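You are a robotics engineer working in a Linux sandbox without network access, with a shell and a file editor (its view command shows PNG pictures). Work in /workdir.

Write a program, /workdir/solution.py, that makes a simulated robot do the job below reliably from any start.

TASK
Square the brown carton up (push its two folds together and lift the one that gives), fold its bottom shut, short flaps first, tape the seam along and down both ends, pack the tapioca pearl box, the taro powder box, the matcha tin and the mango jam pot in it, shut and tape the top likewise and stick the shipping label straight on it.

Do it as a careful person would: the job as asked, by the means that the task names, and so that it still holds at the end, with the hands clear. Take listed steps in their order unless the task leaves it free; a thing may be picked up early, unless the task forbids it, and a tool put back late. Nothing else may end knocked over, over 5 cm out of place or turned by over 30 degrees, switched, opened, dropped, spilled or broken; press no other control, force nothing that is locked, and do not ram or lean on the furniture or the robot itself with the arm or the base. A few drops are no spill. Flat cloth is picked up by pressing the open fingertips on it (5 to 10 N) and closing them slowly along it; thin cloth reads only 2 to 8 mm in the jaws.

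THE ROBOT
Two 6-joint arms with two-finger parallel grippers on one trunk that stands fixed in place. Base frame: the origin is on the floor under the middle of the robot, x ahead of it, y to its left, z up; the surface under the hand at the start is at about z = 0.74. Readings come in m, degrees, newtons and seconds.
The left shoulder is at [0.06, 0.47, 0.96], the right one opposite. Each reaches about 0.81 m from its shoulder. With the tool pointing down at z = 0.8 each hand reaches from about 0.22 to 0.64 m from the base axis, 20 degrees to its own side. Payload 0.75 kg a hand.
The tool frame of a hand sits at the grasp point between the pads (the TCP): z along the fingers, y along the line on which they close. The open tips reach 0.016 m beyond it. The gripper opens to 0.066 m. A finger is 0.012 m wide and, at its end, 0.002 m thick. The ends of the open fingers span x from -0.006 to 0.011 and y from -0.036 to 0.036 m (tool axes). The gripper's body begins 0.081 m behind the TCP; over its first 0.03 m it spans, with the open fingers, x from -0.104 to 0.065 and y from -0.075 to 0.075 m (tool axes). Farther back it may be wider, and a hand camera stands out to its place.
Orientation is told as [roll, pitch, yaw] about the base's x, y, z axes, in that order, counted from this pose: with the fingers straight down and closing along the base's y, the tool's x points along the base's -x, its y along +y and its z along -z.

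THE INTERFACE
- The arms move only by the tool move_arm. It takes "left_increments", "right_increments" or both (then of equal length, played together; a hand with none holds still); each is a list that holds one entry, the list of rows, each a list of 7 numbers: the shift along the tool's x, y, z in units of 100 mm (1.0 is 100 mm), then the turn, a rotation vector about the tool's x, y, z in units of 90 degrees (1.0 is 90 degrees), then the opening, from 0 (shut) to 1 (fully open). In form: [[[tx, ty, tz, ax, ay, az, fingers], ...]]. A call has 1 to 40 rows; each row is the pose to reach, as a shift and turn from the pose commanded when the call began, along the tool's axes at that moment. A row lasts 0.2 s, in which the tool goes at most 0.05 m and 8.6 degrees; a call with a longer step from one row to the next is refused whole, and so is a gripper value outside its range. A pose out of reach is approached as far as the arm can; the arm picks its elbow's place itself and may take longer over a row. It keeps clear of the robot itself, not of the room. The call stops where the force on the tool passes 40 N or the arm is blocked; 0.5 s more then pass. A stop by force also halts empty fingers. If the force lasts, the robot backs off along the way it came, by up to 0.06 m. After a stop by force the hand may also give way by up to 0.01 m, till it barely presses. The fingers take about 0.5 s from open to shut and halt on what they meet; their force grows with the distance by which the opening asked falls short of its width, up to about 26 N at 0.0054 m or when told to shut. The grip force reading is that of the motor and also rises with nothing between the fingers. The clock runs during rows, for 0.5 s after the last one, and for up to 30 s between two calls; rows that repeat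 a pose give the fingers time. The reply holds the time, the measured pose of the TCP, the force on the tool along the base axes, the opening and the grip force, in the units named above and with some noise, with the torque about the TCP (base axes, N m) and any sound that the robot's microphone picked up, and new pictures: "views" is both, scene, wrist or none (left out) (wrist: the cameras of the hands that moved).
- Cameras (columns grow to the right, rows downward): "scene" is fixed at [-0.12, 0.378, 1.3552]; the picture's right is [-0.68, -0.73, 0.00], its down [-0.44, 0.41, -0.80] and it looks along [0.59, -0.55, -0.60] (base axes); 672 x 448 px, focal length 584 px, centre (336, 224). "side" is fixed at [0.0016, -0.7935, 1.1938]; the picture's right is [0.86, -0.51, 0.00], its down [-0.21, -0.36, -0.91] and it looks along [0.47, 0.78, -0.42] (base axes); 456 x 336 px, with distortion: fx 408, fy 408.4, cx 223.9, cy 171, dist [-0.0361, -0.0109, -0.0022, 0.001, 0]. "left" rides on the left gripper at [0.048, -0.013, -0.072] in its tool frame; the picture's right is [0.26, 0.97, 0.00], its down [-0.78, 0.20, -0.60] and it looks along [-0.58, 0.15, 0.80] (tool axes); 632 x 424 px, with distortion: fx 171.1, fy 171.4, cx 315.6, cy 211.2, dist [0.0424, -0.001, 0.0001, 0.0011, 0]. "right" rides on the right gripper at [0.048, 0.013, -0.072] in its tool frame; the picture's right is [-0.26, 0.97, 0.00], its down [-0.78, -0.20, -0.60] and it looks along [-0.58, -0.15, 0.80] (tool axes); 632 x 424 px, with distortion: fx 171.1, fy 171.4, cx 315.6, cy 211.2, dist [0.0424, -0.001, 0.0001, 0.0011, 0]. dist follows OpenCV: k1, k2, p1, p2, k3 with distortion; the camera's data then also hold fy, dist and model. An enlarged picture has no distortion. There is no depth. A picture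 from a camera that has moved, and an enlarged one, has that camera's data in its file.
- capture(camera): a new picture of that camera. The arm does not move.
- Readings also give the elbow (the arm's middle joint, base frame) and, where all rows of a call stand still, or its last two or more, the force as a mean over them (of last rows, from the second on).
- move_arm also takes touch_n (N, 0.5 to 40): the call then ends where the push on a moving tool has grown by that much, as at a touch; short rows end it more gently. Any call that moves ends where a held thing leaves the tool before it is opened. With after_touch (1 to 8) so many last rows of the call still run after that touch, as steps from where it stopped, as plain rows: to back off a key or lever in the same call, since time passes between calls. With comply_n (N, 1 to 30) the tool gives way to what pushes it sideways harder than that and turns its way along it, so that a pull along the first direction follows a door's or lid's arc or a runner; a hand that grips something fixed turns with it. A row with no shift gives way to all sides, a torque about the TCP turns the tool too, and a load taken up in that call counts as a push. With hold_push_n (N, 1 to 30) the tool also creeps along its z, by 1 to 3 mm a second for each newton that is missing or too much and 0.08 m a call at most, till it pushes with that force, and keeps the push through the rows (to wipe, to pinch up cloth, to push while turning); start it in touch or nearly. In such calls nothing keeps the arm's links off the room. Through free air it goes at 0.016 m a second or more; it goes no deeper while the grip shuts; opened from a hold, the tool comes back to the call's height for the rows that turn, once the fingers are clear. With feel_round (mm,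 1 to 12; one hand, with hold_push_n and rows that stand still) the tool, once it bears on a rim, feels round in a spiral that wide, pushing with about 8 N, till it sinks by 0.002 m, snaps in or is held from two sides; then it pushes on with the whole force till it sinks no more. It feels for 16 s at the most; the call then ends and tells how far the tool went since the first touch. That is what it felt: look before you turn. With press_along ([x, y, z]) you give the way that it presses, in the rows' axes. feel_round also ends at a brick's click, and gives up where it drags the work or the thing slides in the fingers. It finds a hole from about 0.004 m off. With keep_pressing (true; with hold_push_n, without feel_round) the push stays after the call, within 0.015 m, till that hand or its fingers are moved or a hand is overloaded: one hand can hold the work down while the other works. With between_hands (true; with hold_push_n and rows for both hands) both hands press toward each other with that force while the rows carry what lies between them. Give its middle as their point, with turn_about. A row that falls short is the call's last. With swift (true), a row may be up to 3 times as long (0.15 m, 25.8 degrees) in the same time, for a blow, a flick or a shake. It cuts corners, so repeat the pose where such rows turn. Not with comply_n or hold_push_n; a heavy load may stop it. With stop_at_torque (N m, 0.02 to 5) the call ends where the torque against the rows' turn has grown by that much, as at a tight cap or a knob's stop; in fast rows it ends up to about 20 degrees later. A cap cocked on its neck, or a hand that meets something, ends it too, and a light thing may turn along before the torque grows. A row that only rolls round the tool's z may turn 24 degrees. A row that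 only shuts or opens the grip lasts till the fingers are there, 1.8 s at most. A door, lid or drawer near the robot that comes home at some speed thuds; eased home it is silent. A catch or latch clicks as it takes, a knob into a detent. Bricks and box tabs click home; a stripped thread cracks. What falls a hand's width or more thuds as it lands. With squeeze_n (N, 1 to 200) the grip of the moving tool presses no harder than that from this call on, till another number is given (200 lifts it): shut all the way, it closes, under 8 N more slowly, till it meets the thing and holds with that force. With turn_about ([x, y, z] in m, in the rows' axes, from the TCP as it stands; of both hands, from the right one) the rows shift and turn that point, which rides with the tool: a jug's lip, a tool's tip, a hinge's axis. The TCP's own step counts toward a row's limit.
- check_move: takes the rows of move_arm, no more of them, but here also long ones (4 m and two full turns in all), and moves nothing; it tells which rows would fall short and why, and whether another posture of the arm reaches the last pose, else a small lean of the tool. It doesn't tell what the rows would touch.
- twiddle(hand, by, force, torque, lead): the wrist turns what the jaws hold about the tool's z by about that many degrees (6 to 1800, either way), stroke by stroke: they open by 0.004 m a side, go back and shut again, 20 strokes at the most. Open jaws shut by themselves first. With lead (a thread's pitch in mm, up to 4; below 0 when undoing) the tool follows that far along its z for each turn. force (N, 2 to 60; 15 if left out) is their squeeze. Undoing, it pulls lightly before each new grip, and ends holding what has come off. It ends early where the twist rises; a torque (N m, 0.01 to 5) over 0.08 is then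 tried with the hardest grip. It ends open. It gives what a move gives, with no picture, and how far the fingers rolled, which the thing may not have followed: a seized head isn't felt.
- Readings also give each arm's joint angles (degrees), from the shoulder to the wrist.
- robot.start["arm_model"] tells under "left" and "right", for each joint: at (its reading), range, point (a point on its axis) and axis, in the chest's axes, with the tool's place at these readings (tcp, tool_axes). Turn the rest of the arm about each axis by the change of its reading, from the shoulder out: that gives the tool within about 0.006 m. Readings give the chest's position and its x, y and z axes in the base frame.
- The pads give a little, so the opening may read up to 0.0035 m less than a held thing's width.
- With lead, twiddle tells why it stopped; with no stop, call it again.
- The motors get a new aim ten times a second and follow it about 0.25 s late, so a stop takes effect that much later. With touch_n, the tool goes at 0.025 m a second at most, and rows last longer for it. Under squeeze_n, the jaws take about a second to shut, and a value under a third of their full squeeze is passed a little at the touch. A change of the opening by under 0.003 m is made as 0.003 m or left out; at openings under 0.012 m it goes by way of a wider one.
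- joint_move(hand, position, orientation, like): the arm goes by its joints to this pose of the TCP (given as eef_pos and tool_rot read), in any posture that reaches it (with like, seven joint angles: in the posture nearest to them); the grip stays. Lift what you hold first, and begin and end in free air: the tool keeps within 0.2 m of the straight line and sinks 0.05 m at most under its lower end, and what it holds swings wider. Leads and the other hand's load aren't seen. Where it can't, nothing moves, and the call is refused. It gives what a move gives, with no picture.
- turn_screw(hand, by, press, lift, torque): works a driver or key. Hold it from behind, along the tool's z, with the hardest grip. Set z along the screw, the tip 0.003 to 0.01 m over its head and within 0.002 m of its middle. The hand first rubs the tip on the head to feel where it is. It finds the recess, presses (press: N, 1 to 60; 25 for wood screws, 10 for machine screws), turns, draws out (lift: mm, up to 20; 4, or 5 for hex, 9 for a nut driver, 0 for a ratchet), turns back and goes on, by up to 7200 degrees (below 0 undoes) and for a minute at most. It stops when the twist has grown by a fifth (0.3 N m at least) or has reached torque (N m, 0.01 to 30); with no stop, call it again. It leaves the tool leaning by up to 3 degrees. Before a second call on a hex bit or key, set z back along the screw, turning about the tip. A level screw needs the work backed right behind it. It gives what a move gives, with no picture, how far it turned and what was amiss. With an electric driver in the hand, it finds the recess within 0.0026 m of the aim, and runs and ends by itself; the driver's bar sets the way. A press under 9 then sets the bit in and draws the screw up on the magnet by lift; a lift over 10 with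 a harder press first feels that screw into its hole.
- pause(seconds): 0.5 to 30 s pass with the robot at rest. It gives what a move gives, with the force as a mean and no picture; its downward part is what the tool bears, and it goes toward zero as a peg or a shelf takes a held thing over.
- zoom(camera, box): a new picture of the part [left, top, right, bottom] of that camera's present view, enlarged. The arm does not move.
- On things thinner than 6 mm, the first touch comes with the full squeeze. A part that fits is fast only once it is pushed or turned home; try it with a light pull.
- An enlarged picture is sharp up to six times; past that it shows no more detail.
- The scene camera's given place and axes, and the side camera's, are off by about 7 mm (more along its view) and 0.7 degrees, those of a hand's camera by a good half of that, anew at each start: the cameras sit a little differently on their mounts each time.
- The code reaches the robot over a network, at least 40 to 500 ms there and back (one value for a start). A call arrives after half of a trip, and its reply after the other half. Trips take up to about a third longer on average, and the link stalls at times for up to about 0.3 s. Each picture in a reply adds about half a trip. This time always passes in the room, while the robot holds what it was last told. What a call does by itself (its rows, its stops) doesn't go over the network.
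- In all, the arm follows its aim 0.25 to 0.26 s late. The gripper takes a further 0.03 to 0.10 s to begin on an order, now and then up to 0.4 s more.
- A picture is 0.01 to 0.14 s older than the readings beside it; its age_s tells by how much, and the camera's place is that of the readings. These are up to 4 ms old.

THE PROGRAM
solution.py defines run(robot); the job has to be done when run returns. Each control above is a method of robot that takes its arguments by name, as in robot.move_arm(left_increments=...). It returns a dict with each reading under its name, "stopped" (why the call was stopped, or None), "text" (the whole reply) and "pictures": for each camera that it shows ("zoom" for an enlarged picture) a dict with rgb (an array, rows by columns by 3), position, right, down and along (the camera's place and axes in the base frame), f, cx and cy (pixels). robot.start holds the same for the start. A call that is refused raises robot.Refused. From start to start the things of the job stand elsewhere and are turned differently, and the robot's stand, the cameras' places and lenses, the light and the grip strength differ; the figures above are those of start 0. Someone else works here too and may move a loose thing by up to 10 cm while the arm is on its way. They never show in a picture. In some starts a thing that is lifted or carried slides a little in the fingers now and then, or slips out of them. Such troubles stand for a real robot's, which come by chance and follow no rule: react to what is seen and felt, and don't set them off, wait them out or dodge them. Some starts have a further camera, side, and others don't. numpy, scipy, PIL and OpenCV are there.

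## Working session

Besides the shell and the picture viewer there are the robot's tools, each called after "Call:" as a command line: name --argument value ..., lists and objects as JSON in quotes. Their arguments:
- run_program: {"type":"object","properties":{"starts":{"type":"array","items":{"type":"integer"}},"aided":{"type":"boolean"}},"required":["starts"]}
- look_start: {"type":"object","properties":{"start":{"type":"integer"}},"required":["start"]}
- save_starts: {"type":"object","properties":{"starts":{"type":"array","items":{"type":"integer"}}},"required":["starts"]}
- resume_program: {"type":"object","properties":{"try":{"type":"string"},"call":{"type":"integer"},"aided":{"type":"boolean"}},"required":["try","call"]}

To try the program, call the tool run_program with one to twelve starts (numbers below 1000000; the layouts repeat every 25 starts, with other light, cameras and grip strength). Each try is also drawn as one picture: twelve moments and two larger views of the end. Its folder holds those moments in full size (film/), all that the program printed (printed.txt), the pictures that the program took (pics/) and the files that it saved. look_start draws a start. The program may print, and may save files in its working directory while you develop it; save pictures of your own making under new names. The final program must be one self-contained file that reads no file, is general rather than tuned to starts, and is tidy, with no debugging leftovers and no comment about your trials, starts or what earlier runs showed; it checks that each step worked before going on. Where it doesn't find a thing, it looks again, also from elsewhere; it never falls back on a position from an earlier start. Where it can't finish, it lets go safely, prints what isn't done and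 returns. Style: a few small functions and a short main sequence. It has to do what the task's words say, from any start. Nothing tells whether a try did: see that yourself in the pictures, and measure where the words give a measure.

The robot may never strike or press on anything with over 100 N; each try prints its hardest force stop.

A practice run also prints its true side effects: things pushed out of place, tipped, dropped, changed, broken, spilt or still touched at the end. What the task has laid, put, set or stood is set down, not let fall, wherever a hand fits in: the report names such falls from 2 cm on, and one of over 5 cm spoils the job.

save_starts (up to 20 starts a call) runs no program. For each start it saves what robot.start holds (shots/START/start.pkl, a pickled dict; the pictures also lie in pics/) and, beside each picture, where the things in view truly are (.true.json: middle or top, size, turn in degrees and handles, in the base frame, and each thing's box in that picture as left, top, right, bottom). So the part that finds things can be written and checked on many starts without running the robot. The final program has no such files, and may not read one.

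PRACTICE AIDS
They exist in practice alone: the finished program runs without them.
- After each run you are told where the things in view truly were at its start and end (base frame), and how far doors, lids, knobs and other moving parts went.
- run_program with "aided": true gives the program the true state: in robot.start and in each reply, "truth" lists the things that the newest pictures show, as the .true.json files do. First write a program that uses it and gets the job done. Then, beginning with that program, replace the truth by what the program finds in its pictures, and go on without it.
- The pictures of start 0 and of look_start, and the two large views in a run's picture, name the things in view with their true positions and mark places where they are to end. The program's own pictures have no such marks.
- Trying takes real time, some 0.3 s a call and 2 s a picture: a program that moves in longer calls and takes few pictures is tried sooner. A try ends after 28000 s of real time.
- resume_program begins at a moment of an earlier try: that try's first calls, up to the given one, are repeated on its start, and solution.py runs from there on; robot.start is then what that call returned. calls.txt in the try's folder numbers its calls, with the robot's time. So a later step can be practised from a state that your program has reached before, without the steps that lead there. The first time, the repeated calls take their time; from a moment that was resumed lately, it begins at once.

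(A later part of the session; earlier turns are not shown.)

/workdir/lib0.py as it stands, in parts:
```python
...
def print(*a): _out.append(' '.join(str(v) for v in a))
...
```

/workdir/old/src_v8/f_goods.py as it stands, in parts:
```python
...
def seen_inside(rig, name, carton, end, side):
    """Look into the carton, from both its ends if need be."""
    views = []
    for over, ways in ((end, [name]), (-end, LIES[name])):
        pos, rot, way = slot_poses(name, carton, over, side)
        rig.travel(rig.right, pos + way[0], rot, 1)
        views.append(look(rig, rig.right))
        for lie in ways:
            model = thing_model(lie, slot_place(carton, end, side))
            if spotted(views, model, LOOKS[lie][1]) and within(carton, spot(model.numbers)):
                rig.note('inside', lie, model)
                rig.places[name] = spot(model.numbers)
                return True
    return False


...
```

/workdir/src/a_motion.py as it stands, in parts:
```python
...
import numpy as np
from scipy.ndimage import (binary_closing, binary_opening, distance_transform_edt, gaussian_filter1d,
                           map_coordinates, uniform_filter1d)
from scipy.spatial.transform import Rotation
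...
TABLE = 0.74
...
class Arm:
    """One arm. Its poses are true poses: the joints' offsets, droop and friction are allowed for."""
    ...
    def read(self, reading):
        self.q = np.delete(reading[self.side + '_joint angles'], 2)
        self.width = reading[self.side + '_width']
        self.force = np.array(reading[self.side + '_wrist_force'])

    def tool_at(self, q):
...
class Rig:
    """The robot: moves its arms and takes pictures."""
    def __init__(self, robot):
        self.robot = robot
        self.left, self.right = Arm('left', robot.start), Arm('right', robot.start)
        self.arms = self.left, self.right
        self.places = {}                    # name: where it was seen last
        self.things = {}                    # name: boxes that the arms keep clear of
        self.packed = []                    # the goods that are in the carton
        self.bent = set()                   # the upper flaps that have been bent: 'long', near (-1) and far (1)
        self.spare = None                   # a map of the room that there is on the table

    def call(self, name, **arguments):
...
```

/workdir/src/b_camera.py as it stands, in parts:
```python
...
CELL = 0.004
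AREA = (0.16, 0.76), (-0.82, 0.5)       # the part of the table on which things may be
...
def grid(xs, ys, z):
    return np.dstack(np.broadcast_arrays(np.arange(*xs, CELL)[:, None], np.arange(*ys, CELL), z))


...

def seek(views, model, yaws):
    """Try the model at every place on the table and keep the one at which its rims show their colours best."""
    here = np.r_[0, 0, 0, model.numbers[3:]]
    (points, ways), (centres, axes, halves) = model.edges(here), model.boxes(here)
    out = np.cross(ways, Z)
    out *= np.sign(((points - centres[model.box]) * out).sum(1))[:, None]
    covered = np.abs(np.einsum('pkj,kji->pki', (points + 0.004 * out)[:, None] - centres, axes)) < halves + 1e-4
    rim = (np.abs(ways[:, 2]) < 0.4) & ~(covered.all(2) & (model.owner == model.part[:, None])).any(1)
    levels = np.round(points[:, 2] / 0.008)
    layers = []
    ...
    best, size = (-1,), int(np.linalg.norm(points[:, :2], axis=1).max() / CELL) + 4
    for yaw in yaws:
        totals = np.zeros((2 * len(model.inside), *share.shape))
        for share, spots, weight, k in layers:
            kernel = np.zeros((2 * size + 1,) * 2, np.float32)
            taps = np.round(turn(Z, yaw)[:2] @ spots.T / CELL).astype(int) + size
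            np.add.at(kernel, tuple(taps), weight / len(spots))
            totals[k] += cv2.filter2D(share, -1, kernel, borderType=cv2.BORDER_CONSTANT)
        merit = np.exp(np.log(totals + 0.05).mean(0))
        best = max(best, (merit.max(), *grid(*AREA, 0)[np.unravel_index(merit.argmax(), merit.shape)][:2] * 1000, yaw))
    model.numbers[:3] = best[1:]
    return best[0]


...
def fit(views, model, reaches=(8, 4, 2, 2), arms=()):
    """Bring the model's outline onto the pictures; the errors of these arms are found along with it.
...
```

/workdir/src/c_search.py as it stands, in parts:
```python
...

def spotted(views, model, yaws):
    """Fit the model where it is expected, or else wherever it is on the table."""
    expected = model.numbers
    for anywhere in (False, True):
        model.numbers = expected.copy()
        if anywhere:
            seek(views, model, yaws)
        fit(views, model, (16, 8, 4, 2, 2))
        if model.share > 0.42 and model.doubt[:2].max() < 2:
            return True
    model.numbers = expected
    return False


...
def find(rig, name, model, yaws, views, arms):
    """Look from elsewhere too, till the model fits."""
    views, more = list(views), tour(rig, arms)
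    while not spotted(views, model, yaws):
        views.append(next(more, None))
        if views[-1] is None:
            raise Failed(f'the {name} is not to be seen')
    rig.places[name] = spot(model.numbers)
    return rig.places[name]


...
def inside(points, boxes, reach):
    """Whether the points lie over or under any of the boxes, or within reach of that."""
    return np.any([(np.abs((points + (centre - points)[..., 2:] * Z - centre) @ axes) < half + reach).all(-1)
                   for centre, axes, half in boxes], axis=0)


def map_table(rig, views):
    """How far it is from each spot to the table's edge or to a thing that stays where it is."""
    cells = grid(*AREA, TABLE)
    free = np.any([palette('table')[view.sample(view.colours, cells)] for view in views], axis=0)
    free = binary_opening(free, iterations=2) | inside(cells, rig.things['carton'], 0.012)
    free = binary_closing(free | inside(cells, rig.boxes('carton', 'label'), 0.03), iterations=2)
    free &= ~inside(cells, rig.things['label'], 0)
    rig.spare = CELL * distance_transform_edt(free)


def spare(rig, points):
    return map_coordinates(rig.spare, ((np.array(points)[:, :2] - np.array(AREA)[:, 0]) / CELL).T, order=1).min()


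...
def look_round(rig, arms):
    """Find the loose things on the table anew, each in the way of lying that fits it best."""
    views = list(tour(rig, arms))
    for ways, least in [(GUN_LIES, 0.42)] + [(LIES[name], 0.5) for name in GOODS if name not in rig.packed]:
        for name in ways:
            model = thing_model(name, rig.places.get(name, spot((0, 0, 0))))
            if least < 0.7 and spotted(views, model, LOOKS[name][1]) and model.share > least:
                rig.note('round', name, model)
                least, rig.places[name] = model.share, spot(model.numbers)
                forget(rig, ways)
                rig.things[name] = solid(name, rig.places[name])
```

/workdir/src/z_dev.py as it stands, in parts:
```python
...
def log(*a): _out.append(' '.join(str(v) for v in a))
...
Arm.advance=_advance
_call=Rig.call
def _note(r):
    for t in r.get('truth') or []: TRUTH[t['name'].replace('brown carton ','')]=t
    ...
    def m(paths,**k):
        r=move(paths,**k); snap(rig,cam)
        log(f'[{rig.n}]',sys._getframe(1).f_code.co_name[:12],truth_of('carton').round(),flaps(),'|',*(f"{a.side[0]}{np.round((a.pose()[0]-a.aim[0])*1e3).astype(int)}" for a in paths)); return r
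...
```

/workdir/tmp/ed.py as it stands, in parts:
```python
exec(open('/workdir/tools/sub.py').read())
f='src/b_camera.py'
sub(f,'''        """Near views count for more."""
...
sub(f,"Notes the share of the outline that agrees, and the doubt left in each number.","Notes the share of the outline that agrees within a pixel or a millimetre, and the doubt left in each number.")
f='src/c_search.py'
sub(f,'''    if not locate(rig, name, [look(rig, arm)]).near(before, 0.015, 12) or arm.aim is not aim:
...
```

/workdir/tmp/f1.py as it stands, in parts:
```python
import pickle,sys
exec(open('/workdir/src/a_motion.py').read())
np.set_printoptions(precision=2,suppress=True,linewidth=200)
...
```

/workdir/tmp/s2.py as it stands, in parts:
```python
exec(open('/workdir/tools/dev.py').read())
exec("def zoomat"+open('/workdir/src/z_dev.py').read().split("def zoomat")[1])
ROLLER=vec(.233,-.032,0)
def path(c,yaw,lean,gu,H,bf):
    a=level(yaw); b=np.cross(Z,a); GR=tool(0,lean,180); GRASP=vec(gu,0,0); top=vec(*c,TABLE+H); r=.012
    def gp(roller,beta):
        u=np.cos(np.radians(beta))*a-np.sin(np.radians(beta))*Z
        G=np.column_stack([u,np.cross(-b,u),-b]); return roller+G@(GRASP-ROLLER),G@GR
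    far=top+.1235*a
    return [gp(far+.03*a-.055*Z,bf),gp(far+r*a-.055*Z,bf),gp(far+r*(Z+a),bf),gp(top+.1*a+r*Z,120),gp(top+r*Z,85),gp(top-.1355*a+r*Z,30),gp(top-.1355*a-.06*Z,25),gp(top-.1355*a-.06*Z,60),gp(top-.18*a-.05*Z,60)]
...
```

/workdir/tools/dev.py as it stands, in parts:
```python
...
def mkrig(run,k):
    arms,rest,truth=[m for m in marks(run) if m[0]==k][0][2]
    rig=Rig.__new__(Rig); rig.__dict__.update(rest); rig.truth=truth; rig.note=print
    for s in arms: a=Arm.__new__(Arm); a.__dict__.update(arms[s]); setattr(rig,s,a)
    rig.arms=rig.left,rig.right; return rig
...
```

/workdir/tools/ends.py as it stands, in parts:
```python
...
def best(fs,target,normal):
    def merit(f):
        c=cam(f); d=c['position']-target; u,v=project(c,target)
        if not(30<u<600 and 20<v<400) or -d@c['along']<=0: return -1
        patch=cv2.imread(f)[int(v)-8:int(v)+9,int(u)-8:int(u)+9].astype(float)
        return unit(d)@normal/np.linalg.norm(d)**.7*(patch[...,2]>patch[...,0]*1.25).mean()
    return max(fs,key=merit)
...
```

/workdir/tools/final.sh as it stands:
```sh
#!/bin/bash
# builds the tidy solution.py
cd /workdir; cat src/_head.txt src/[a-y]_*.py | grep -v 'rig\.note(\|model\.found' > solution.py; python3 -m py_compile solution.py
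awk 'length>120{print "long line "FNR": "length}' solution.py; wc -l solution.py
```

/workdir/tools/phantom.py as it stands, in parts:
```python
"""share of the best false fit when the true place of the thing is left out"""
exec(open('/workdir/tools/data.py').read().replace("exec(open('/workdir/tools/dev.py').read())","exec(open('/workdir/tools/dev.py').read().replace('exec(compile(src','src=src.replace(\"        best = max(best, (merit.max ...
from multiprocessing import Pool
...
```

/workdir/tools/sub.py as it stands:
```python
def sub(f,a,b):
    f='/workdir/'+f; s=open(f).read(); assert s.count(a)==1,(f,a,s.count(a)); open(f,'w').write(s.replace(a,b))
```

```bash
cd /workdir && python3 - <<'E'
import sys; sys.path.insert(0,'tools')
from sub import sub
sub('src/a_motion.py',"""        self.spare = None                   # a map of the room that there is on the table
""","""        self.top = True                     # a map of the table top
        self.spare = None                   # a map of the room that there is on it
""")
sub('src/b_camera.py','''def seek(views, model, yaws):
    """Try the model at every place on the table and keep the one at which its rims show their colours best."""''','''def seek(views, model, yaws, where=True):
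    """Try the model at every place of the map and keep the one at which its rims show their colours best."""''')
sub('src/b_camera.py',"merit = np.exp(np.log(totals + 0.05).mean(0))","merit = where * np.exp(np.log(totals + 0.05).mean(0))")
sub('src/c_search.py',"def spotted(views, model, yaws):","def spotted(rig, views, model, yaws):")
sub('src/c_search.py',"""            seek(views, model, yaws)
        fit(views, model, (16""","""            seek(views, model, yaws, rig.top)
        fit(views, model, (16""")
sub('src/c_search.py',"while not spotted(views, model, yaws):","while not spotted(rig, views, model, yaws):")
sub('src/c_search.py',"least < 0.7 and spotted(views,","least < 0.7 and spotted(rig, views,")
sub('src/f_goods.py',"if spotted(views, model,","if spotted(rig, views, model,")
sub('src/c_search.py','''    """How far it is from each spot to the table's edge or to a thing that stays where it is."""''','''    """Where the table is, and how far it is from each spot to its edge or to a thing that stays where it is."""''')
sub('src/c_search.py',"""    free &= ~inside(cells, rig.things['label'], 0)
    rig.spare = CELL * distance_transform_edt(free)""","""    feeder = inside(cells, rig.things['label'], 0)
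    rig.top, rig.spare = binary_fill_holes(free | feeder), CELL * distance_transform_edt(free & ~feeder)""")
sub('src/a_motion.py',"""from scipy.ndimage import (binary_closing, binary_opening, distance_transform_edt, gaussian_filter1d,
                           map_coordinates, uniform_filter1d)""","""from scipy.ndimage import (binary_closing, binary_fill_holes, binary_opening, distance_transform_edt,
                           gaussian_filter1d, map_coordinates, uniform_filter1d)""")
E
cat > tmp/maps.py <<'E'
exec(open('/workdir/tools/dev.py').read())
ims=[]
for r in sorted(glob.glob('/workdir/runs/118_*'))+sorted(glob.glob('/workdir/runs/109_*')):
    rig=mkrig(r.split('/')[-1],1); cells=grid(*AREA,TABLE)
    if rig.spare.shape!=cells.shape[:2]: continue
    top=binary_fill_holes((rig.spare>0)|inside(cells,rig.things['label'],0))
    im=(top*120+(rig.spare>0)*100).astype(np.uint8)[::-1,::-1]; im=np.pad(im,3,constant_values=60).copy()
    cv2.putText(im,r.split('start')[-1],(5,20),0,.6,128,2); ims.append(im)
ims=ims[:24]; ims+= [ims[0]*0]*(-len(ims)%4)
cv2.imwrite('/workdir/tmp/m.png',np.vstack([np.hstack(ims[i:i+4]) for i in range(0,len(ims),4)]))
E
python3 tmp/maps.py
```

```text
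(no output)
```

View /workdir/tmp/m.png

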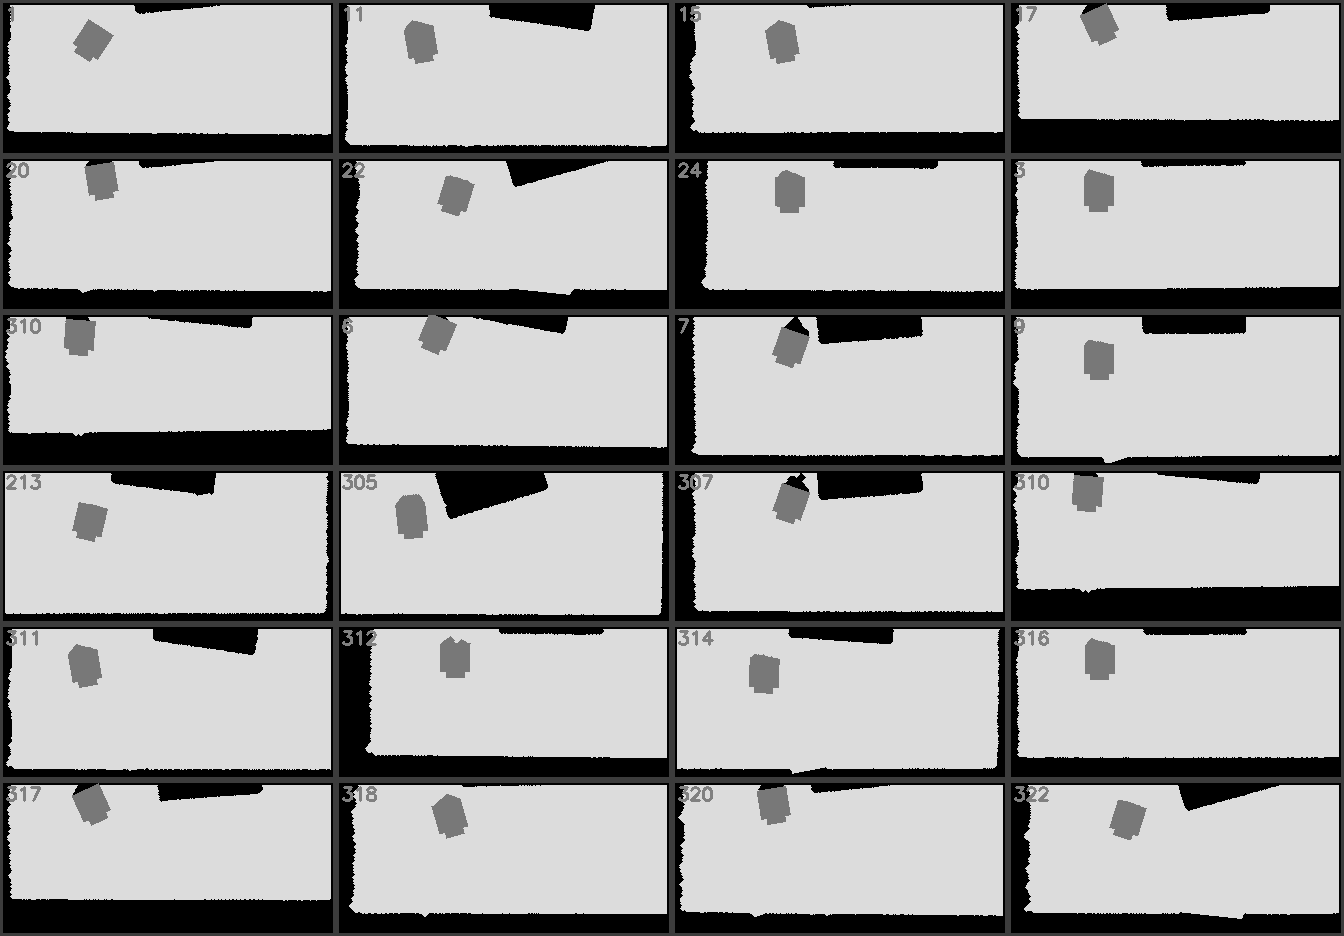

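```bash
cd /workdir && python3 - <<'E'
import sys; sys.path.insert(0,'tools')
from sub import sub
sub('src/c_search.py',"binary_fill_holes(free | feeder),","free | feeder,")
sub('src/a_motion.py',"""from scipy.ndimage import (binary_closing, binary_fill_holes, binary_opening, distance_transform_edt,
                           gaussian_filter1d, map_coordinates, uniform_filter1d)""","""from scipy.ndimage import (binary_closing, binary_opening, distance_transform_edt, gaussian_filter1d,
                           map_coordinates, uniform_filter1d)""")
E
tools/final.sh; python3 -m pyflakes solution.py 2>&1 | head; python3 - <<'E'
import ast,re
src=open('/workdir/solution.py').read(); t=ast.parse(src)
names=set()
for n in ast.walk(t):
    if isinstance(n,(ast.FunctionDef,ast.ClassDef)): names.add(n.name)
for n in t.body:
    if isinstance(n,ast.Assign):
        for x in ast.walk(n.targets[0]):
            if isinstance(x,ast.Name): names.add(x.id)
print('used once:',[n for n in names if len(re.findall(r'\b'+n+r'\b',src))<2])
attrs=set(re.findall(r'self\.(\w+)',src)); print('attrs once:',[a for a in attrs if len(re.findall(r'\.'+a+r'\b',src))<2])
for n in ast.walk(t):
    if isinstance(n,ast.FunctionDef):
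        used={x.id for x in ast.walk(n) if isinstance(x,ast.Name) and isinstance(x.ctx,ast.Load)}
        st={x.id for x in ast.walk(n) if isinstance(x,ast.Name) and isinstance(x.ctx,ast.Store)}|{a.arg for a in n.args.args}
        if st-used-{'_','self'}: print(n.name,st-used-{'_','self'})
print(max((n.end_lineno-n.lineno+1,n.name) for n in ast.walk(t) if isinstance(n,ast.FunctionDef)))
E
grep -n "truth\|open(\|pickle\|note\|start [0-9]" solution.py
```

```text
1906 solution.py
python3.13: No module named pyflakes
used once: ['run']
attrs once: ['judge', 'force']
(35, 'fold_short_flap')
```

```bash
cd /workdir && python3 - <<'E'
import sys; sys.path.insert(0,'tools')
from sub import sub
sub('src/a_motion.py',"        self.force = np.array(reading[self.side + '_wrist_force'])\n","")
sub('src/z_dev.py',"_call=Rig.call\n","""_read=Arm.read
def _devread(self,r): _read(self,r); self.force=np.array(r[self.side+'_wrist_force'])
Arm.read=_devread
_call=Rig.call
""")
E
tools/final.sh; cp solution.py old/final_v2.py; rm -rf old/src_v9; cp -r src old/src_v9
```

```text
1905 solution.py
```

Call:
run_program --starts '[400,402,404,405,408,412,413,414,416,418,421,423]'

```text
start 400: the program ran to its end; ended at 1680 s after 753 calls; force stops 0; side effects: none; picture: runs/121_start400/film.png
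truly, at the start (base frame, m): brown carton middle [0.405, -0.149, 0.742], turned -87.0 degrees; tapioca pearl box middle [0.348, 0.185, 0.76], turned 176.0 degrees; brown carton inside top [0.361, -0.152, 0.828], turned -87.0 degrees; taro powder box middle [0.477, 0.175, 0.758], turned 81.0 degrees; matcha tin middle [0.469, 0.06, 0.76], turned -174.0 degrees; mango jam pot middle [0.37, 0.072, 0.76], turned -117.0 degrees; shipping label middle [0.625, 0.129, 0.815], turned -71.0 degrees; brown carton left bottom flap middle [0.313, -0.119, 0.749], turned to 0.0 degrees (shut 90.0, open 0.0); brown carton front bottom flap middle [0.311, -0.155, 0.742], turned to 0.0 degrees (shut 90.0, open 0.0); brown carton left wall middle [0.403, -0.114, 0.749], turned to 2.0 degrees (shut 90.0, open 0.0); brown carton back bottom flap middle [0.321, -0.324, 0.752], turned to 0.0 degrees (shut 90.0, open 0.0); brown carton left top flap middle [0.493, -0.109, 0.749], turned to 0.0 degrees (shut 90.0, open 0.0); brown carton front top flap middle [0.499, -0.144, 0.742], turned to 0.0 degrees (shut 90.0, open 0.0); brown carton back wall middle [0.415, -0.319, 0.752], turned to 178.0 degrees (shut 90.0, open 0.0); brown carton right bottom flap middle [0.327, -0.359, 0.745], turned to -0.0 degrees (shut 90.0, open 0.0); label feeder middle [0.649, 0.137, 0.777], turned -71.0 degrees
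truly, at the end (base frame, m): brown carton middle [0.403, -0.091, 0.792], turned -39.0 degrees; tapioca pearl box middle [0.418, -0.161, 0.767], turned -43.0 degrees; brown carton inside top [0.348, -0.158, 0.748], turned -39.0 degrees; taro powder box middle [0.363, -0.223, 0.765], turned 140.0 degrees; matcha tin middle [0.339, -0.086, 0.768], turned -120.0 degrees; mango jam pot middle [0.282, -0.15, 0.768], turned -21.0 degrees; shipping label middle [0.375, -0.124, 0.845], turned -131.0 degrees; brown carton right top flap middle [0.409, -0.208, 0.839], turned to 90.0 degrees (shut 90.0, open 0.0); brown carton back top flap middle [0.32, -0.192, 0.843], turned to 90.0 degrees (shut 90.0, open 0.0); brown carton right wall middle [0.442, -0.236, 0.792], turned to 90.0 degrees (shut 90.0, open 0.0); brown carton back wall middle [0.293, -0.225, 0.792], turned to 90.0 degrees (shut 90.0, open 0.0); red tape gun middle [0.478, -0.557, 0.769], turned 11.0 degrees; brown carton front top flap middle [0.376, -0.125, 0.843], turned to 90.3 degrees (shut 90.0, open 0.0); brown carton left top flap middle [0.287, -0.108, 0.839], turned to 90.0 degrees (shut 90.0, open 0.0); brown carton back bottom flap middle [0.32, -0.192, 0.742], turned to 90.0 degrees (shut 90.0, open 0.0); label feeder middle [0.649, 0.137, 0.777], turned -71.0 degrees
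truly, parts that move: brown carton left bottom flap turns from 90 (shut) to 0 (open) degrees: 0 at the start, 0 to 140.3 on the way, 89.7 at the end; brown carton front bottom flap turns from 90 (shut) to 0 (open) degrees: 0 at the start, -7.6 to 90.5 on the way, 90 at the end; brown carton left wall turns from 90 (shut) to 0 (open) degrees: 2 at the start, 2 to 135 on the way, 90 at the end; brown carton back bottom flap turns from 90 (shut) to 0 (open) degrees: 0 at the start, -2.8 to 90.5 on the way, 90 at the end; brown carton left top flap turns from 90 (shut) to 0 (open) degrees: 0 at the start, 0 to 125.4 on the way, 90 at the end; brown carton front top flap turns from 90 (shut) to 0 (open) degrees: 0 at the start, -5 to 90.3 on the way, 90.3 at the end; brown carton back wall turns from 90 (shut) to 0 (open) degrees: 178 at the start, 45 to 178 on the way, 90 at the end; brown carton right bottom flap turns from 90 (shut) to 0 (open) degrees: -0 at the start, -0 to 139.2 on the way, 89.7 at the end
Trying again: an arm was stopped.
Trying again: there is no free way for an arm.
The carton is packed, taped and labelled.

start 402: the program ran to its end; ended at 1474 s after 682 calls; force stops 0; side effects: none; picture: runs/121_start402/film.png
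truly, at the start (base frame, m): brown carton middle [0.365, -0.142, 0.742], turned -70.0 degrees; tapioca pearl box middle [0.346, 0.15, 0.76], turned 42.0 degrees; brown carton inside top [0.323, -0.158, 0.828], turned -70.0 degrees; taro powder box middle [0.224, 0.114, 0.758], turned -103.0 degrees; matcha tin middle [0.457, 0.06, 0.76], turned -95.0 degrees; mango jam pot middle [0.294, 0.315, 0.76], turned 16.0 degrees; shipping label middle [0.582, 0.11, 0.815], turned -108.0 degrees; brown carton left wall middle [0.353, -0.109, 0.749], turned to 2.0 degrees (shut 90.0, open 0.0); brown carton left bottom flap middle [0.268, -0.141, 0.749], turned to 0.0 degrees (shut 90.0, open 0.0); brown carton front bottom flap middle [0.277, -0.175, 0.742], turned to 0.0 degrees (shut 90.0, open 0.0); brown carton left top flap middle [0.437, -0.078, 0.749], turned to 0.0 degrees (shut 90.0, open 0.0); brown carton front top flap middle [0.453, -0.109, 0.742], turned to 0.0 degrees (shut 90.0, open 0.0); brown carton back wall middle [0.424, -0.301, 0.752], turned to 178.0 degrees (shut 90.0, open 0.0); brown carton back bottom flap middle [0.336, -0.334, 0.752], turned to 0.0 degrees (shut 90.0, open 0.0); label feeder middle [0.607, 0.102, 0.777], turned -108.0 degrees; brown carton back top flap middle [0.512, -0.269, 0.752], turned to 0.0 degrees (shut 90.0, open 0.0)
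truly, at the end (base frame, m): brown carton middle [0.388, -0.093, 0.792], turned -35.0 degrees; tapioca pearl box middle [0.409, -0.164, 0.767], turned -38.0 degrees; brown carton inside top [0.338, -0.164, 0.748], turned -35.0 degrees; taro powder box middle [0.359, -0.229, 0.765], turned 142.0 degrees; matcha tin middle [0.318, -0.095, 0.768], turned -69.0 degrees; mango jam pot middle [0.272, -0.16, 0.768], turned -142.0 degrees; shipping label middle [0.362, -0.134, 0.845], turned -126.0 degrees; brown carton right top flap middle [0.402, -0.209, 0.839], turned to 90.0 degrees (shut 90.0, open 0.0); brown carton back top flap middle [0.312, -0.199, 0.843], turned to 89.9 degrees (shut 90.0, open 0.0); brown carton back wall middle [0.287, -0.234, 0.792], turned to 90.0 degrees (shut 90.0, open 0.0); brown carton right wall middle [0.437, -0.235, 0.792], turned to 90.0 degrees (shut 90.0, open 0.0); red tape gun middle [0.454, -0.547, 0.769], turned 2.0 degrees; brown carton front top flap middle [0.363, -0.128, 0.843], turned to 90.3 degrees (shut 90.0, open 0.0); brown carton left top flap middle [0.274, -0.118, 0.839], turned to 90.0 degrees (shut 90.0, open 0.0); brown carton back bottom flap middle [0.312, -0.199, 0.742], turned to 90.0 degrees (shut 90.0, open 0.0); label feeder middle [0.606, 0.102, 0.777], turned -108.0 degrees
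truly, parts that move: brown carton left wall turns from 90 (shut) to 0 (open) degrees: 2 at the start, 2 to 135 on the way, 90 at the end; brown carton left bottom flap turns from 90 (shut) to 0 (open) degrees: 0 at the start, -1.4 to 141.7 on the way, 89.7 at the end; brown carton front bottom flap turns from 90 (shut) to 0 (open) degrees: 0 at the start, -7.9 to 90.5 on the way, 90 at the end; brown carton left top flap turns from 90 (shut) to 0 (open) degrees: 0 at the start, 0 to 125.4 on the way, 90 at the end; brown carton front top flap turns from 90 (shut) to 0 (open) degrees: 0 at the start, -4 to 90.3 on the way, 90.3 at the end; brown carton back wall turns from 90 (shut) to 0 (open) degrees: 178 at the start, 45 to 178 on the way, 90 at the end; brown carton back bottom flap turns from 90 (shut) to 0 (open) degrees: 0 at the start, -4.5 to 90.5 on the way, 90 at the end; brown carton back top flap turns from 90 (shut) to 0 (open) degrees: 0 at the start, -5.6 to 90.3 on the way, 89.9 at the end
Trying again: an arm was stopped.
The carton is packed, taped and labelled.

start 404: the program ran to its end; ended at 1424 s after 647 calls; force stops 0; side effects: none; picture: runs/121_start404/film.png
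truly, at the start (base frame, m): brown carton middle [0.39, -0.155, 0.742], turned -90.0 degrees; tapioca pearl box middle [0.361, 0.068, 0.76], turned 8.0 degrees; brown carton inside top [0.345, -0.155, 0.828], turned -90.0 degrees; taro powder box middle [0.583, -0.025, 0.758], turned -10.0 degrees; matcha tin middle [0.513, 0.22, 0.76], turned -114.0 degrees; mango jam pot middle [0.294, 0.175, 0.76], turned 174.0 degrees; shipping label middle [0.555, 0.09, 0.815], turned -90.0 degrees; brown carton left bottom flap middle [0.3, -0.12, 0.749], turned to 0.0 degrees (shut 90.0, open 0.0); brown carton front bottom flap middle [0.296, -0.155, 0.742], turned to 0.0 degrees (shut 90.0, open 0.0); brown carton left wall middle [0.39, -0.12, 0.749], turned to 2.0 degrees (shut 90.0, open 0.0); brown carton back bottom flap middle [0.296, -0.325, 0.752], turned to 0.0 degrees (shut 90.0, open 0.0); brown carton left top flap middle [0.48, -0.12, 0.749], turned to 0.0 degrees (shut 90.0, open 0.0); brown carton back wall middle [0.39, -0.325, 0.752], turned to 178.0 degrees (shut 90.0, open 0.0); brown carton front top flap middle [0.484, -0.155, 0.742], turned to 0.0 degrees (shut 90.0, open 0.0); brown carton right bottom flap middle [0.3, -0.36, 0.745], turned to -0.0 degrees (shut 90.0, open 0.0); brown carton right wall middle [0.39, -0.36, 0.745], turned to 2.0 degrees (shut 90.0, open 0.0)
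truly, at the end (base frame, m): brown carton middle [0.397, -0.084, 0.792], turned -36.0 degrees; tapioca pearl box middle [0.417, -0.155, 0.767], turned 144.0 degrees; brown carton inside top [0.347, -0.155, 0.748], turned -36.0 degrees; taro powder box middle [0.365, -0.219, 0.765], turned 144.0 degrees; mango jam pot middle [0.279, -0.151, 0.768], turned 16.0 degrees; shipping label middle [0.371, -0.118, 0.845], turned -126.0 degrees; brown carton right top flap middle [0.411, -0.201, 0.839], turned to 90.0 degrees (shut 90.0, open 0.0); brown carton back top flap middle [0.322, -0.191, 0.843], turned to 90.0 degrees (shut 90.0, open 0.0); red tape gun middle [0.415, -0.565, 0.769], turned 9.0 degrees; brown carton back wall middle [0.297, -0.226, 0.792], turned to 90.4 degrees (shut 90.0, open 0.0); brown carton right wall middle [0.446, -0.226, 0.792], turned to 89.6 degrees (shut 90.0, open 0.0); brown carton front top flap middle [0.372, -0.119, 0.843], turned to 90.3 degrees (shut 90.0, open 0.0); label feeder middle [0.581, 0.09, 0.777], turned -90.0 degrees; brown carton left top flap middle [0.283, -0.109, 0.839], turned to 90.0 degrees (shut 90.0, open 0.0); brown carton right bottom flap middle [0.411, -0.201, 0.745], turned to 89.7 degrees (shut 90.0, open 0.0); brown carton back bottom flap middle [0.322, -0.191, 0.742], turned to 90.0 degrees (shut 90.0, open 0.0)
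truly, parts that move: brown carton left bottom flap turns from 90 (shut) to 0 (open) degrees: 0 at the start, -0.9 to 141.2 on the way, 89.7 at the end; brown carton front bottom flap turns from 90 (shut) to 0 (open) degrees: 0 at the start, -7.8 to 90.4 on the way, 90 at the end; brown carton left wall turns from 90 (shut) to 0 (open) degrees: 2 at the start, 2 to 135 on the way, 89.6 at the end; brown carton back bottom flap turns from 90 (shut) to 0 (open) degrees: 0 at the start, -4.7 to 90.4 on the way, 90 at the end; brown carton left top flap turns from 90 (shut) to 0 (open) degrees: 0 at the start, 0 to 125.4 on the way, 90 at the end; brown carton back wall turns from 90 (shut) to 0 (open) degrees: 178 at the start, 45 to 178 on the way, 90.4 at the end; brown carton front top flap turns from 90 (shut) to 0 (open) degrees: 0 at the start, -5.4 to 90.3 on the way, 90.3 at the end; brown carton right bottom flap turns from 90 (shut) to 0 (open) degrees: -0 at the start, -0 to 139.6 on the way, 89.7 at the end
The carton is packed, taped and labelled.

start 405: the program ran to its end; ended at 1434 s after 637 calls; force stops 0; side effects: none; picture: runs/121_start405/film.png
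truly, at the start (base frame, m): brown carton middle [0.414, -0.086, 0.742], turned -77.0 degrees; tapioca pearl box middle [0.298, 0.167, 0.76], turned -92.0 degrees; brown carton inside top [0.371, -0.096, 0.828], turned -77.0 degrees; taro powder box middle [0.33, 0.341, 0.758], turned 78.0 degrees; matcha tin middle [0.393, 0.105, 0.76], turned 157.0 degrees; mango jam pot middle [0.487, 0.375, 0.76], turned 149.0 degrees; shipping label middle [0.547, 0.207, 0.815], turned -83.0 degrees; brown carton left bottom flap middle [0.318, -0.072, 0.749], turned to 0.0 degrees (shut 90.0, open 0.0); brown carton left wall middle [0.406, -0.052, 0.749], turned to 2.0 degrees (shut 90.0, open 0.0); brown carton front bottom flap middle [0.323, -0.107, 0.742], turned to 0.0 degrees (shut 90.0, open 0.0); brown carton left top flap middle [0.494, -0.031, 0.749], turned to 0.0 degrees (shut 90.0, open 0.0); brown carton front top flap middle [0.505, -0.065, 0.742], turned to 0.0 degrees (shut 90.0, open 0.0); brown carton back bottom flap middle [0.361, -0.273, 0.752], turned to 0.0 degrees (shut 90.0, open 0.0); brown carton back wall middle [0.452, -0.251, 0.752], turned to 178.0 degrees (shut 90.0, open 0.0); label feeder middle [0.573, 0.21, 0.777], turned -83.0 degrees; brown carton back top flap middle [0.544, -0.23, 0.752], turned to 0.0 degrees (shut 90.0, open 0.0)
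truly, at the end (base frame, m): brown carton middle [0.412, -0.077, 0.792], turned -42.0 degrees; tapioca pearl box middle [0.422, -0.152, 0.767], turned 135.0 degrees; brown carton inside top [0.353, -0.141, 0.748], turned -42.0 degrees; taro powder box middle [0.363, -0.21, 0.765], turned 136.0 degrees; matcha tin middle [0.35, -0.064, 0.768], turned -116.0 degrees; mango jam pot middle [0.286, -0.129, 0.768], turned -73.0 degrees; shipping label middle [0.378, -0.108, 0.845], turned -134.0 degrees; brown carton right top flap middle [0.411, -0.194, 0.839], turned to 90.0 degrees (shut 90.0, open 0.0); red tape gun middle [0.445, -0.493, 0.769], turned 26.0 degrees; brown carton back top flap middle [0.323, -0.173, 0.843], turned to 90.1 degrees (shut 90.0, open 0.0); brown carton right wall middle [0.443, -0.223, 0.792], turned to 90.3 degrees (shut 90.0, open 0.0); brown carton back wall middle [0.294, -0.205, 0.792], turned to 89.7 degrees (shut 90.0, open 0.0); label feeder middle [0.573, 0.21, 0.777], turned -83.0 degrees; brown carton front top flap middle [0.383, -0.109, 0.843], turned to 90.3 degrees (shut 90.0, open 0.0); brown carton left top flap middle [0.294, -0.088, 0.839], turned to 90.0 degrees (shut 90.0, open 0.0); brown carton back bottom flap middle [0.323, -0.173, 0.742], turned to 90.0 degrees (shut 90.0, open 0.0)
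truly, parts that move: brown carton left bottom flap turns from 90 (shut) to 0 (open) degrees: 0 at the start, 0 to 139.1 on the way, 89.7 at the end; brown carton left wall turns from 90 (shut) to 0 (open) degrees: 2 at the start, 2 to 135 on the way, 90.3 at the end; brown carton front bottom flap turns from 90 (shut) to 0 (open) degrees: 0 at the start, -7.3 to 90.4 on the way, 90 at the end; brown carton left top flap turns from 90 (shut) to 0 (open) degrees: 0 at the start, -0.6 to 125.4 on the way, 90 at the end; brown carton front top flap turns from 90 (shut) to 0 (open) degrees: 0 at the start, -6 to 90.3 on the way, 90.3 at the end; brown carton back bottom flap turns from 90 (shut) to 0 (open) degrees: 0 at the start, -4.4 to 90.4 on the way, 90 at the end; brown carton back wall turns from 90 (shut) to 0 (open) degrees: 178 at the start, 45 to 178 on the way, 89.7 at the end; brown carton back top flap turns from 90 (shut) to 0 (open) degrees: 0 at the start, -7.6 to 90.3 on the way, 90.1 at the end
The carton is packed, taped and labelled.

start 408: the program ran to its end; ended at 1522 s after 670 calls; force stops 0; side effects: none; picture: runs/121_start408/film.png
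truly, at the start (base frame, m): brown carton middle [0.518, -0.235, 0.742], turned -94.0 degrees; tapioca pearl box middle [0.445, 0.026, 0.76], turned 143.0 degrees; brown carton inside top [0.474, -0.231, 0.828], turned -94.0 degrees; taro powder box middle [0.309, 0.053, 0.758], turned -179.0 degrees; matcha tin middle [0.618, -0.057, 0.76], turned -35.0 degrees; mango jam pot middle [0.396, 0.203, 0.76], turned -12.0 degrees; shipping label middle [0.601, 0.072, 0.815], turned -69.0 degrees; brown carton back wall middle [0.505, -0.404, 0.752], turned to 178.0 degrees (shut 90.0, open 0.0); brown carton back bottom flap middle [0.412, -0.397, 0.752], turned to 0.0 degrees (shut 90.0, open 0.0); brown carton front bottom flap middle [0.425, -0.227, 0.742], turned to 0.0 degrees (shut 90.0, open 0.0); brown carton left bottom flap middle [0.431, -0.193, 0.749], turned to 0.0 degrees (shut 90.0, open 0.0); brown carton left wall middle [0.521, -0.2, 0.749], turned to 2.0 degrees (shut 90.0, open 0.0); brown carton back top flap middle [0.599, -0.411, 0.752], turned to 0.0 degrees (shut 90.0, open 0.0); brown carton front top flap middle [0.612, -0.242, 0.742], turned to 0.0 degrees (shut 90.0, open 0.0); brown carton left top flap middle [0.611, -0.206, 0.749], turned to 0.0 degrees (shut 90.0, open 0.0); red tape gun middle [0.424, -0.618, 0.769], turned 11.0 degrees
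truly, at the end (base frame, m): brown carton middle [0.406, -0.081, 0.792], turned -37.0 degrees; tapioca pearl box middle [0.425, -0.152, 0.767], turned -38.0 degrees; taro powder box middle [0.372, -0.215, 0.765], turned 143.0 degrees; matcha tin middle [0.337, -0.078, 0.768], turned 92.0 degrees; mango jam pot middle [0.287, -0.145, 0.768], turned 159.0 degrees; shipping label middle [0.378, -0.118, 0.845], turned -129.0 degrees; brown carton right top flap middle [0.417, -0.199, 0.839], turned to 90.0 degrees (shut 90.0, open 0.0); brown carton back top flap middle [0.33, -0.187, 0.843], turned to 90.1 degrees (shut 90.0, open 0.0); brown carton back wall middle [0.304, -0.222, 0.792], turned to 91.2 degrees (shut 90.0, open 0.0); brown carton right wall middle [0.452, -0.224, 0.792], turned to 88.8 degrees (shut 90.0, open 0.0); red tape gun middle [0.423, -0.617, 0.769], turned 11.0 degrees; brown carton front top flap middle [0.38, -0.115, 0.843], turned to 90.3 degrees (shut 90.0, open 0.0); brown carton left top flap middle [0.292, -0.103, 0.839], turned to 90.0 degrees (shut 90.0, open 0.0); brown carton back bottom flap middle [0.33, -0.187, 0.742], turned to 90.0 degrees (shut 90.0, open 0.0); label feeder middle [0.625, 0.082, 0.777], turned -69.0 degrees; brown carton left wall middle [0.257, -0.078, 0.792], turned to 88.8 degrees (shut 90.0, open 0.0)
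truly, parts that move: brown carton back wall turns from 90 (shut) to 0 (open) degrees: 178 at the start, 45 to 178 on the way, 91.2 at the end; brown carton back bottom flap turns from 90 (shut) to 0 (open) degrees: 0 at the start, -2.4 to 90.5 on the way, 90 at the end; brown carton front bottom flap turns from 90 (shut) to 0 (open) degrees: 0 at the start, -7 to 90.4 on the way, 90 at the end; brown carton left bottom flap turns from 90 (shut) to 0 (open) degrees: 0 at the start, -0.3 to 141.2 on the way, 89.7 at the end; brown carton left wall turns from 90 (shut) to 0 (open) degrees: 2 at the start, 2 to 135 on the way, 88.8 at the end; brown carton back top flap turns from 90 (shut) to 0 (open) degrees: 0 at the start, -7.1 to 90.3 on the way, 90.1 at the end; brown carton front top flap turns from 90 (shut) to 0 (open) degrees: 0 at the start, -6 to 90.3 on the way, 90.3 at the end; brown carton left top flap turns from 90 (shut) to 0 (open) degrees: 0 at the start, -0.4 to 125.4 on the way, 90 at the end
The carton is packed, taped and labelled.

start 412: the program ran to its end; ended at 1786 s after 712 calls; force stops 0; side effects: none; picture: runs/121_start412/film.png
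truly, at the start (base frame, m): brown carton middle [0.44, -0.205, 0.742], turned -90.0 degrees; tapioca pearl box middle [0.325, 0.01, 0.76], turned -86.0 degrees; brown carton inside top [0.395, -0.205, 0.828], turned -90.0 degrees; taro powder box middle [0.476, 0.01, 0.758], turned -106.0 degrees; matcha tin middle [0.441, 0.136, 0.76], turned -56.0 degrees; mango jam pot middle [0.317, 0.123, 0.76], turned 134.0 degrees; shipping label middle [0.605, 0.04, 0.815], turned -90.0 degrees; brown carton back wall middle [0.44, -0.375, 0.752], turned to 178.0 degrees (shut 90.0, open 0.0); brown carton back bottom flap middle [0.346, -0.375, 0.752], turned to 0.0 degrees (shut 90.0, open 0.0); brown carton right wall middle [0.44, -0.41, 0.745], turned to 2.0 degrees (shut 90.0, open 0.0); brown carton back top flap middle [0.534, -0.375, 0.752], turned to 0.0 degrees (shut 90.0, open 0.0); brown carton right bottom flap middle [0.35, -0.41, 0.745], turned to -0.0 degrees (shut 90.0, open 0.0); brown carton left wall middle [0.44, -0.17, 0.749], turned to 2.0 degrees (shut 90.0, open 0.0); brown carton front bottom flap middle [0.346, -0.205, 0.742], turned to 0.0 degrees (shut 90.0, open 0.0); brown carton right top flap middle [0.53, -0.41, 0.745], turned to -0.0 degrees (shut 90.0, open 0.0); brown carton left bottom flap middle [0.35, -0.17, 0.749], turned to 0.0 degrees (shut 90.0, open 0.0)
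truly, at the end (base frame, m): brown carton middle [0.404, -0.074, 0.792], turned -41.0 degrees; tapioca pearl box middle [0.415, -0.148, 0.767], turned -43.0 degrees; brown carton inside top [0.347, -0.139, 0.748], turned -41.0 degrees; taro powder box middle [0.362, -0.206, 0.765], turned -43.0 degrees; matcha tin middle [0.338, -0.065, 0.768], turned 39.0 degrees; mango jam pot middle [0.279, -0.129, 0.768], turned -43.0 degrees; shipping label middle [0.373, -0.109, 0.845], turned -133.0 degrees; brown carton right top flap middle [0.407, -0.191, 0.839], turned to 90.0 degrees (shut 90.0, open 0.0); brown carton back top flap middle [0.319, -0.172, 0.843], turned to 90.1 degrees (shut 90.0, open 0.0); brown carton right wall middle [0.439, -0.219, 0.792], turned to 89.9 degrees (shut 90.0, open 0.0); brown carton back wall middle [0.29, -0.205, 0.792], turned to 90.1 degrees (shut 90.0, open 0.0); brown carton front top flap middle [0.376, -0.106, 0.843], turned to 90.3 degrees (shut 90.0, open 0.0); red tape gun middle [0.464, -0.621, 0.769], turned 0.0 degrees; brown carton left top flap middle [0.288, -0.087, 0.839], turned to 90.0 degrees (shut 90.0, open 0.0); brown carton back bottom flap middle [0.319, -0.172, 0.742], turned to 90.0 degrees (shut 90.0, open 0.0); brown carton left wall middle [0.255, -0.059, 0.792], turned to 89.9 degrees (shut 90.0, open 0.0)
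truly, parts that move: brown carton back wall turns from 90 (shut) to 0 (open) degrees: 178 at the start, 45 to 178 on the way, 90.1 at the end; brown carton back bottom flap turns from 90 (shut) to 0 (open) degrees: 0 at the start, -4.7 to 90.6 on the way, 90 at the end; brown carton right wall turns from 90 (shut) to 0 (open) degrees: 2 at the start, 2 to 135 on the way, 89.9 at the end; brown carton back top flap turns from 90 (shut) to 0 (open) degrees: 0 at the start, -9.2 to 90.3 on the way, 90.1 at the end; brown carton right bottom flap turns from 90 (shut) to 0 (open) degrees: -0 at the start, -2.2 to 139.4 on the way, 89.7 at the end; brown carton left wall turns from 90 (shut) to 0 (open) degrees: 2 at the start, 2 to 135 on the way, 89.9 at the end; brown carton front bottom flap turns from 90 (shut) to 0 (open) degrees: 0 at the start, -8.1 to 90.6 on the way, 90 at the end; brown carton right top flap turns from 90 (shut) to 0 (open) degrees: -0 at the start, -6.3 to 126.3 on the way, 90 at the end
Trying again: the tapioca pearl box is not in the fingers.
The carton is packed, taped and labelled.

start 413: the program ran to its end; ended at 1760 s after 752 calls; force stops 0; side effects: none; picture: runs/121_start413/film.png
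truly, at the start (base frame, m): brown carton middle [0.467, -0.066, 0.742], turned -79.0 degrees; tapioca pearl box middle [0.327, 0.265, 0.76], turned 156.0 degrees; brown carton inside top [0.423, -0.075, 0.828], turned -79.0 degrees; taro powder box middle [0.317, 0.115, 0.758], turned -103.0 degrees; matcha tin middle [0.434, 0.184, 0.76], turned -80.0 degrees; mango jam pot middle [0.532, 0.28, 0.76], turned 70.0 degrees; shipping label middle [0.54, 0.155, 0.815], turned -103.0 degrees; brown carton left bottom flap middle [0.372, -0.049, 0.749], turned to 0.0 degrees (shut 90.0, open 0.0); brown carton front bottom flap middle [0.375, -0.084, 0.742], turned to 0.0 degrees (shut 90.0, open 0.0); brown carton left wall middle [0.461, -0.032, 0.749], turned to 2.0 degrees (shut 90.0, open 0.0); brown carton back bottom flap middle [0.407, -0.251, 0.752], turned to 0.0 degrees (shut 90.0, open 0.0); brown carton back wall middle [0.499, -0.233, 0.752], turned to 178.0 degrees (shut 90.0, open 0.0); brown carton left top flap middle [0.549, -0.015, 0.749], turned to 0.0 degrees (shut 90.0, open 0.0); brown carton right bottom flap middle [0.417, -0.284, 0.745], turned to -0.0 degrees (shut 90.0, open 0.0); brown carton front top flap middle [0.559, -0.049, 0.742], turned to 0.0 degrees (shut 90.0, open 0.0); brown carton right wall middle [0.506, -0.268, 0.745], turned to 2.0 degrees (shut 90.0, open 0.0)
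truly, at the end (base frame, m): brown carton middle [0.395, -0.085, 0.792], turned -39.0 degrees; tapioca pearl box middle [0.412, -0.156, 0.767], turned -40.0 degrees; brown carton inside top [0.341, -0.152, 0.748], turned -39.0 degrees; taro powder box middle [0.361, -0.217, 0.765], turned 140.0 degrees; matcha tin middle [0.326, -0.08, 0.768], turned 34.0 degrees; mango jam pot middle [0.273, -0.146, 0.768], turned -165.0 degrees; shipping label middle [0.366, -0.118, 0.845], turned -131.0 degrees; brown carton right top flap middle [0.402, -0.202, 0.839], turned to 90.0 degrees (shut 90.0, open 0.0); red tape gun middle [0.424, -0.514, 0.769], turned -12.0 degrees; brown carton back top flap middle [0.313, -0.187, 0.843], turned to 90.0 degrees (shut 90.0, open 0.0); brown carton right wall middle [0.436, -0.229, 0.792], turned to 89.9 degrees (shut 90.0, open 0.0); brown carton back wall middle [0.286, -0.22, 0.792], turned to 90.1 degrees (shut 90.0, open 0.0); label feeder middle [0.564, 0.149, 0.777], turned -104.0 degrees; brown carton front top flap middle [0.368, -0.118, 0.843], turned to 90.3 degrees (shut 90.0, open 0.0); brown carton left top flap middle [0.279, -0.103, 0.839], turned to 90.0 degrees (shut 90.0, open 0.0); brown carton back bottom flap middle [0.313, -0.187, 0.742], turned to 90.0 degrees (shut 90.0, open 0.0)
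truly, parts that move: brown carton left bottom flap turns from 90 (shut) to 0 (open) degrees: 0 at the start, -0.2 to 139.5 on the way, 89.7 at the end; brown carton front bottom flap turns from 90 (shut) to 0 (open) degrees: 0 at the start, -7.7 to 90.4 on the way, 90 at the end; brown carton left wall turns from 90 (shut) to 0 (open) degrees: 2 at the start, 2 to 135 on the way, 89.9 at the end; brown carton back bottom flap turns from 90 (shut) to 0 (open) degrees: 0 at the start, -4.6 to 90.4 on the way, 90 at the end; brown carton back wall turns from 90 (shut) to 0 (open) degrees: 178 at the start, 45 to 178 on the way, 90.1 at the end; brown carton left top flap turns from 90 (shut) to 0 (open) degrees: 0 at the start, 0 to 125.4 on the way, 90 at the end; brown carton right bottom flap turns from 90 (shut) to 0 (open) degrees: -0 at the start, -0 to 138.9 on the way, 89.7 at the end; brown carton front top flap turns from 90 (shut) to 0 (open) degrees: 0 at the start, -5.5 to 90.3 on the way, 90.3 at the end
Trying again: an arm was stopped.
Trying again: an arm was stopped.
The carton is packed, taped and labelled.

start 414: the program ran to its end; ended at 1873 s after 789 calls; force stops 1, the hardest at 40 N; side effects: none; picture: runs/121_start414/film.png
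truly, at the start (base frame, m): brown carton middle [0.34, -0.072, 0.742], turned -79.0 degrees; tapioca pearl box middle [0.343, 0.202, 0.76], turned -176.0 degrees; brown carton inside top [0.296, -0.08, 0.828], turned -79.0 degrees; taro powder box middle [0.416, 0.121, 0.758], turned 164.0 degrees; matcha tin middle [0.392, 0.292, 0.76], turned 3.0 degrees; mango jam pot middle [0.489, 0.29, 0.76], turned -67.0 degrees; shipping label middle [0.548, 0.142, 0.815], turned -93.0 degrees; brown carton left wall middle [0.333, -0.037, 0.749], turned to 2.0 degrees (shut 90.0, open 0.0); brown carton left top flap middle [0.421, -0.02, 0.749], turned to 0.0 degrees (shut 90.0, open 0.0); brown carton front top flap middle [0.432, -0.054, 0.742], turned to 0.0 degrees (shut 90.0, open 0.0); brown carton left bottom flap middle [0.245, -0.054, 0.749], turned to 0.0 degrees (shut 90.0, open 0.0); brown carton front bottom flap middle [0.247, -0.089, 0.742], turned to 0.0 degrees (shut 90.0, open 0.0); brown carton back wall middle [0.371, -0.239, 0.752], turned to 178.0 degrees (shut 90.0, open 0.0); brown carton back top flap middle [0.463, -0.221, 0.752], turned to 0.0 degrees (shut 90.0, open 0.0); brown carton back bottom flap middle [0.279, -0.256, 0.752], turned to 0.0 degrees (shut 90.0, open 0.0); label feeder middle [0.574, 0.141, 0.777], turned -93.0 degrees
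truly, at the end (base frame, m): brown carton middle [0.397, -0.086, 0.792], turned -39.0 degrees; tapioca pearl box middle [0.411, -0.159, 0.767], turned 139.0 degrees; brown carton inside top [0.342, -0.153, 0.748], turned -39.0 degrees; taro powder box middle [0.358, -0.218, 0.765], turned -40.0 degrees; matcha tin middle [0.325, -0.081, 0.768], turned 174.0 degrees; mango jam pot middle [0.274, -0.144, 0.768], turned 74.0 degrees; shipping label middle [0.371, -0.121, 0.845], turned -130.0 degrees; red tape gun middle [0.435, -0.437, 0.769], turned 31.0 degrees; brown carton right top flap middle [0.403, -0.202, 0.839], turned to 90.0 degrees (shut 90.0, open 0.0); brown carton back top flap middle [0.313, -0.186, 0.843], turned to 90.0 degrees (shut 90.0, open 0.0); brown carton right wall middle [0.436, -0.229, 0.792], turned to 90.7 degrees (shut 90.0, open 0.0); brown carton back wall middle [0.286, -0.219, 0.792], turned to 89.3 degrees (shut 90.0, open 0.0); brown carton front top flap middle [0.37, -0.119, 0.843], turned to 90.3 degrees (shut 90.0, open 0.0); label feeder middle [0.574, 0.141, 0.777], turned -93.0 degrees; brown carton left top flap middle [0.28, -0.103, 0.839], turned to 90.0 degrees (shut 90.0, open 0.0); brown carton back bottom flap middle [0.313, -0.186, 0.742], turned to 90.0 degrees (shut 90.0, open 0.0)
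truly, parts that move: brown carton left wall turns from 90 (shut) to 0 (open) degrees: 2 at the start, 2 to 135 on the way, 90.7 at the end; brown carton left top flap turns from 90 (shut) to 0 (open) degrees: 0 at the start, -0.5 to 125.4 on the way, 90 at the end; brown carton front top flap turns from 90 (shut) to 0 (open) degrees: 0 at the start, -5.6 to 90.3 on the way, 90.3 at the end; brown carton left bottom flap turns from 90 (shut) to 0 (open) degrees: 0 at the start, -0.4 to 136.1 on the way, 89.7 at the end; brown carton front bottom flap turns from 90 (shut) to 0 (open) degrees: 0 at the start, -9.3 to 90.3 on the way, 90 at the end; brown carton back wall turns from 90 (shut) to 0 (open) degrees: 178 at the start, 45 to 178 on the way, 89.3 at the end; brown carton back top flap turns from 90 (shut) to 0 (open) degrees: 0 at the start, -6.8 to 90.3 on the way, 90 at the end; brown carton back bottom flap turns from 90 (shut) to 0 (open) degrees: 0 at the start, -4.8 to 90.3 on the way, 90 at the end
Trying again: an arm was stopped.
Trying again: the tapioca pearl box is not where it was.
The carton is packed, taped and labelled.

start 416: the program ran to its end; ended at 1782 s after 820 calls; force stops 0; side effects: none; picture: runs/121_start416/film.png
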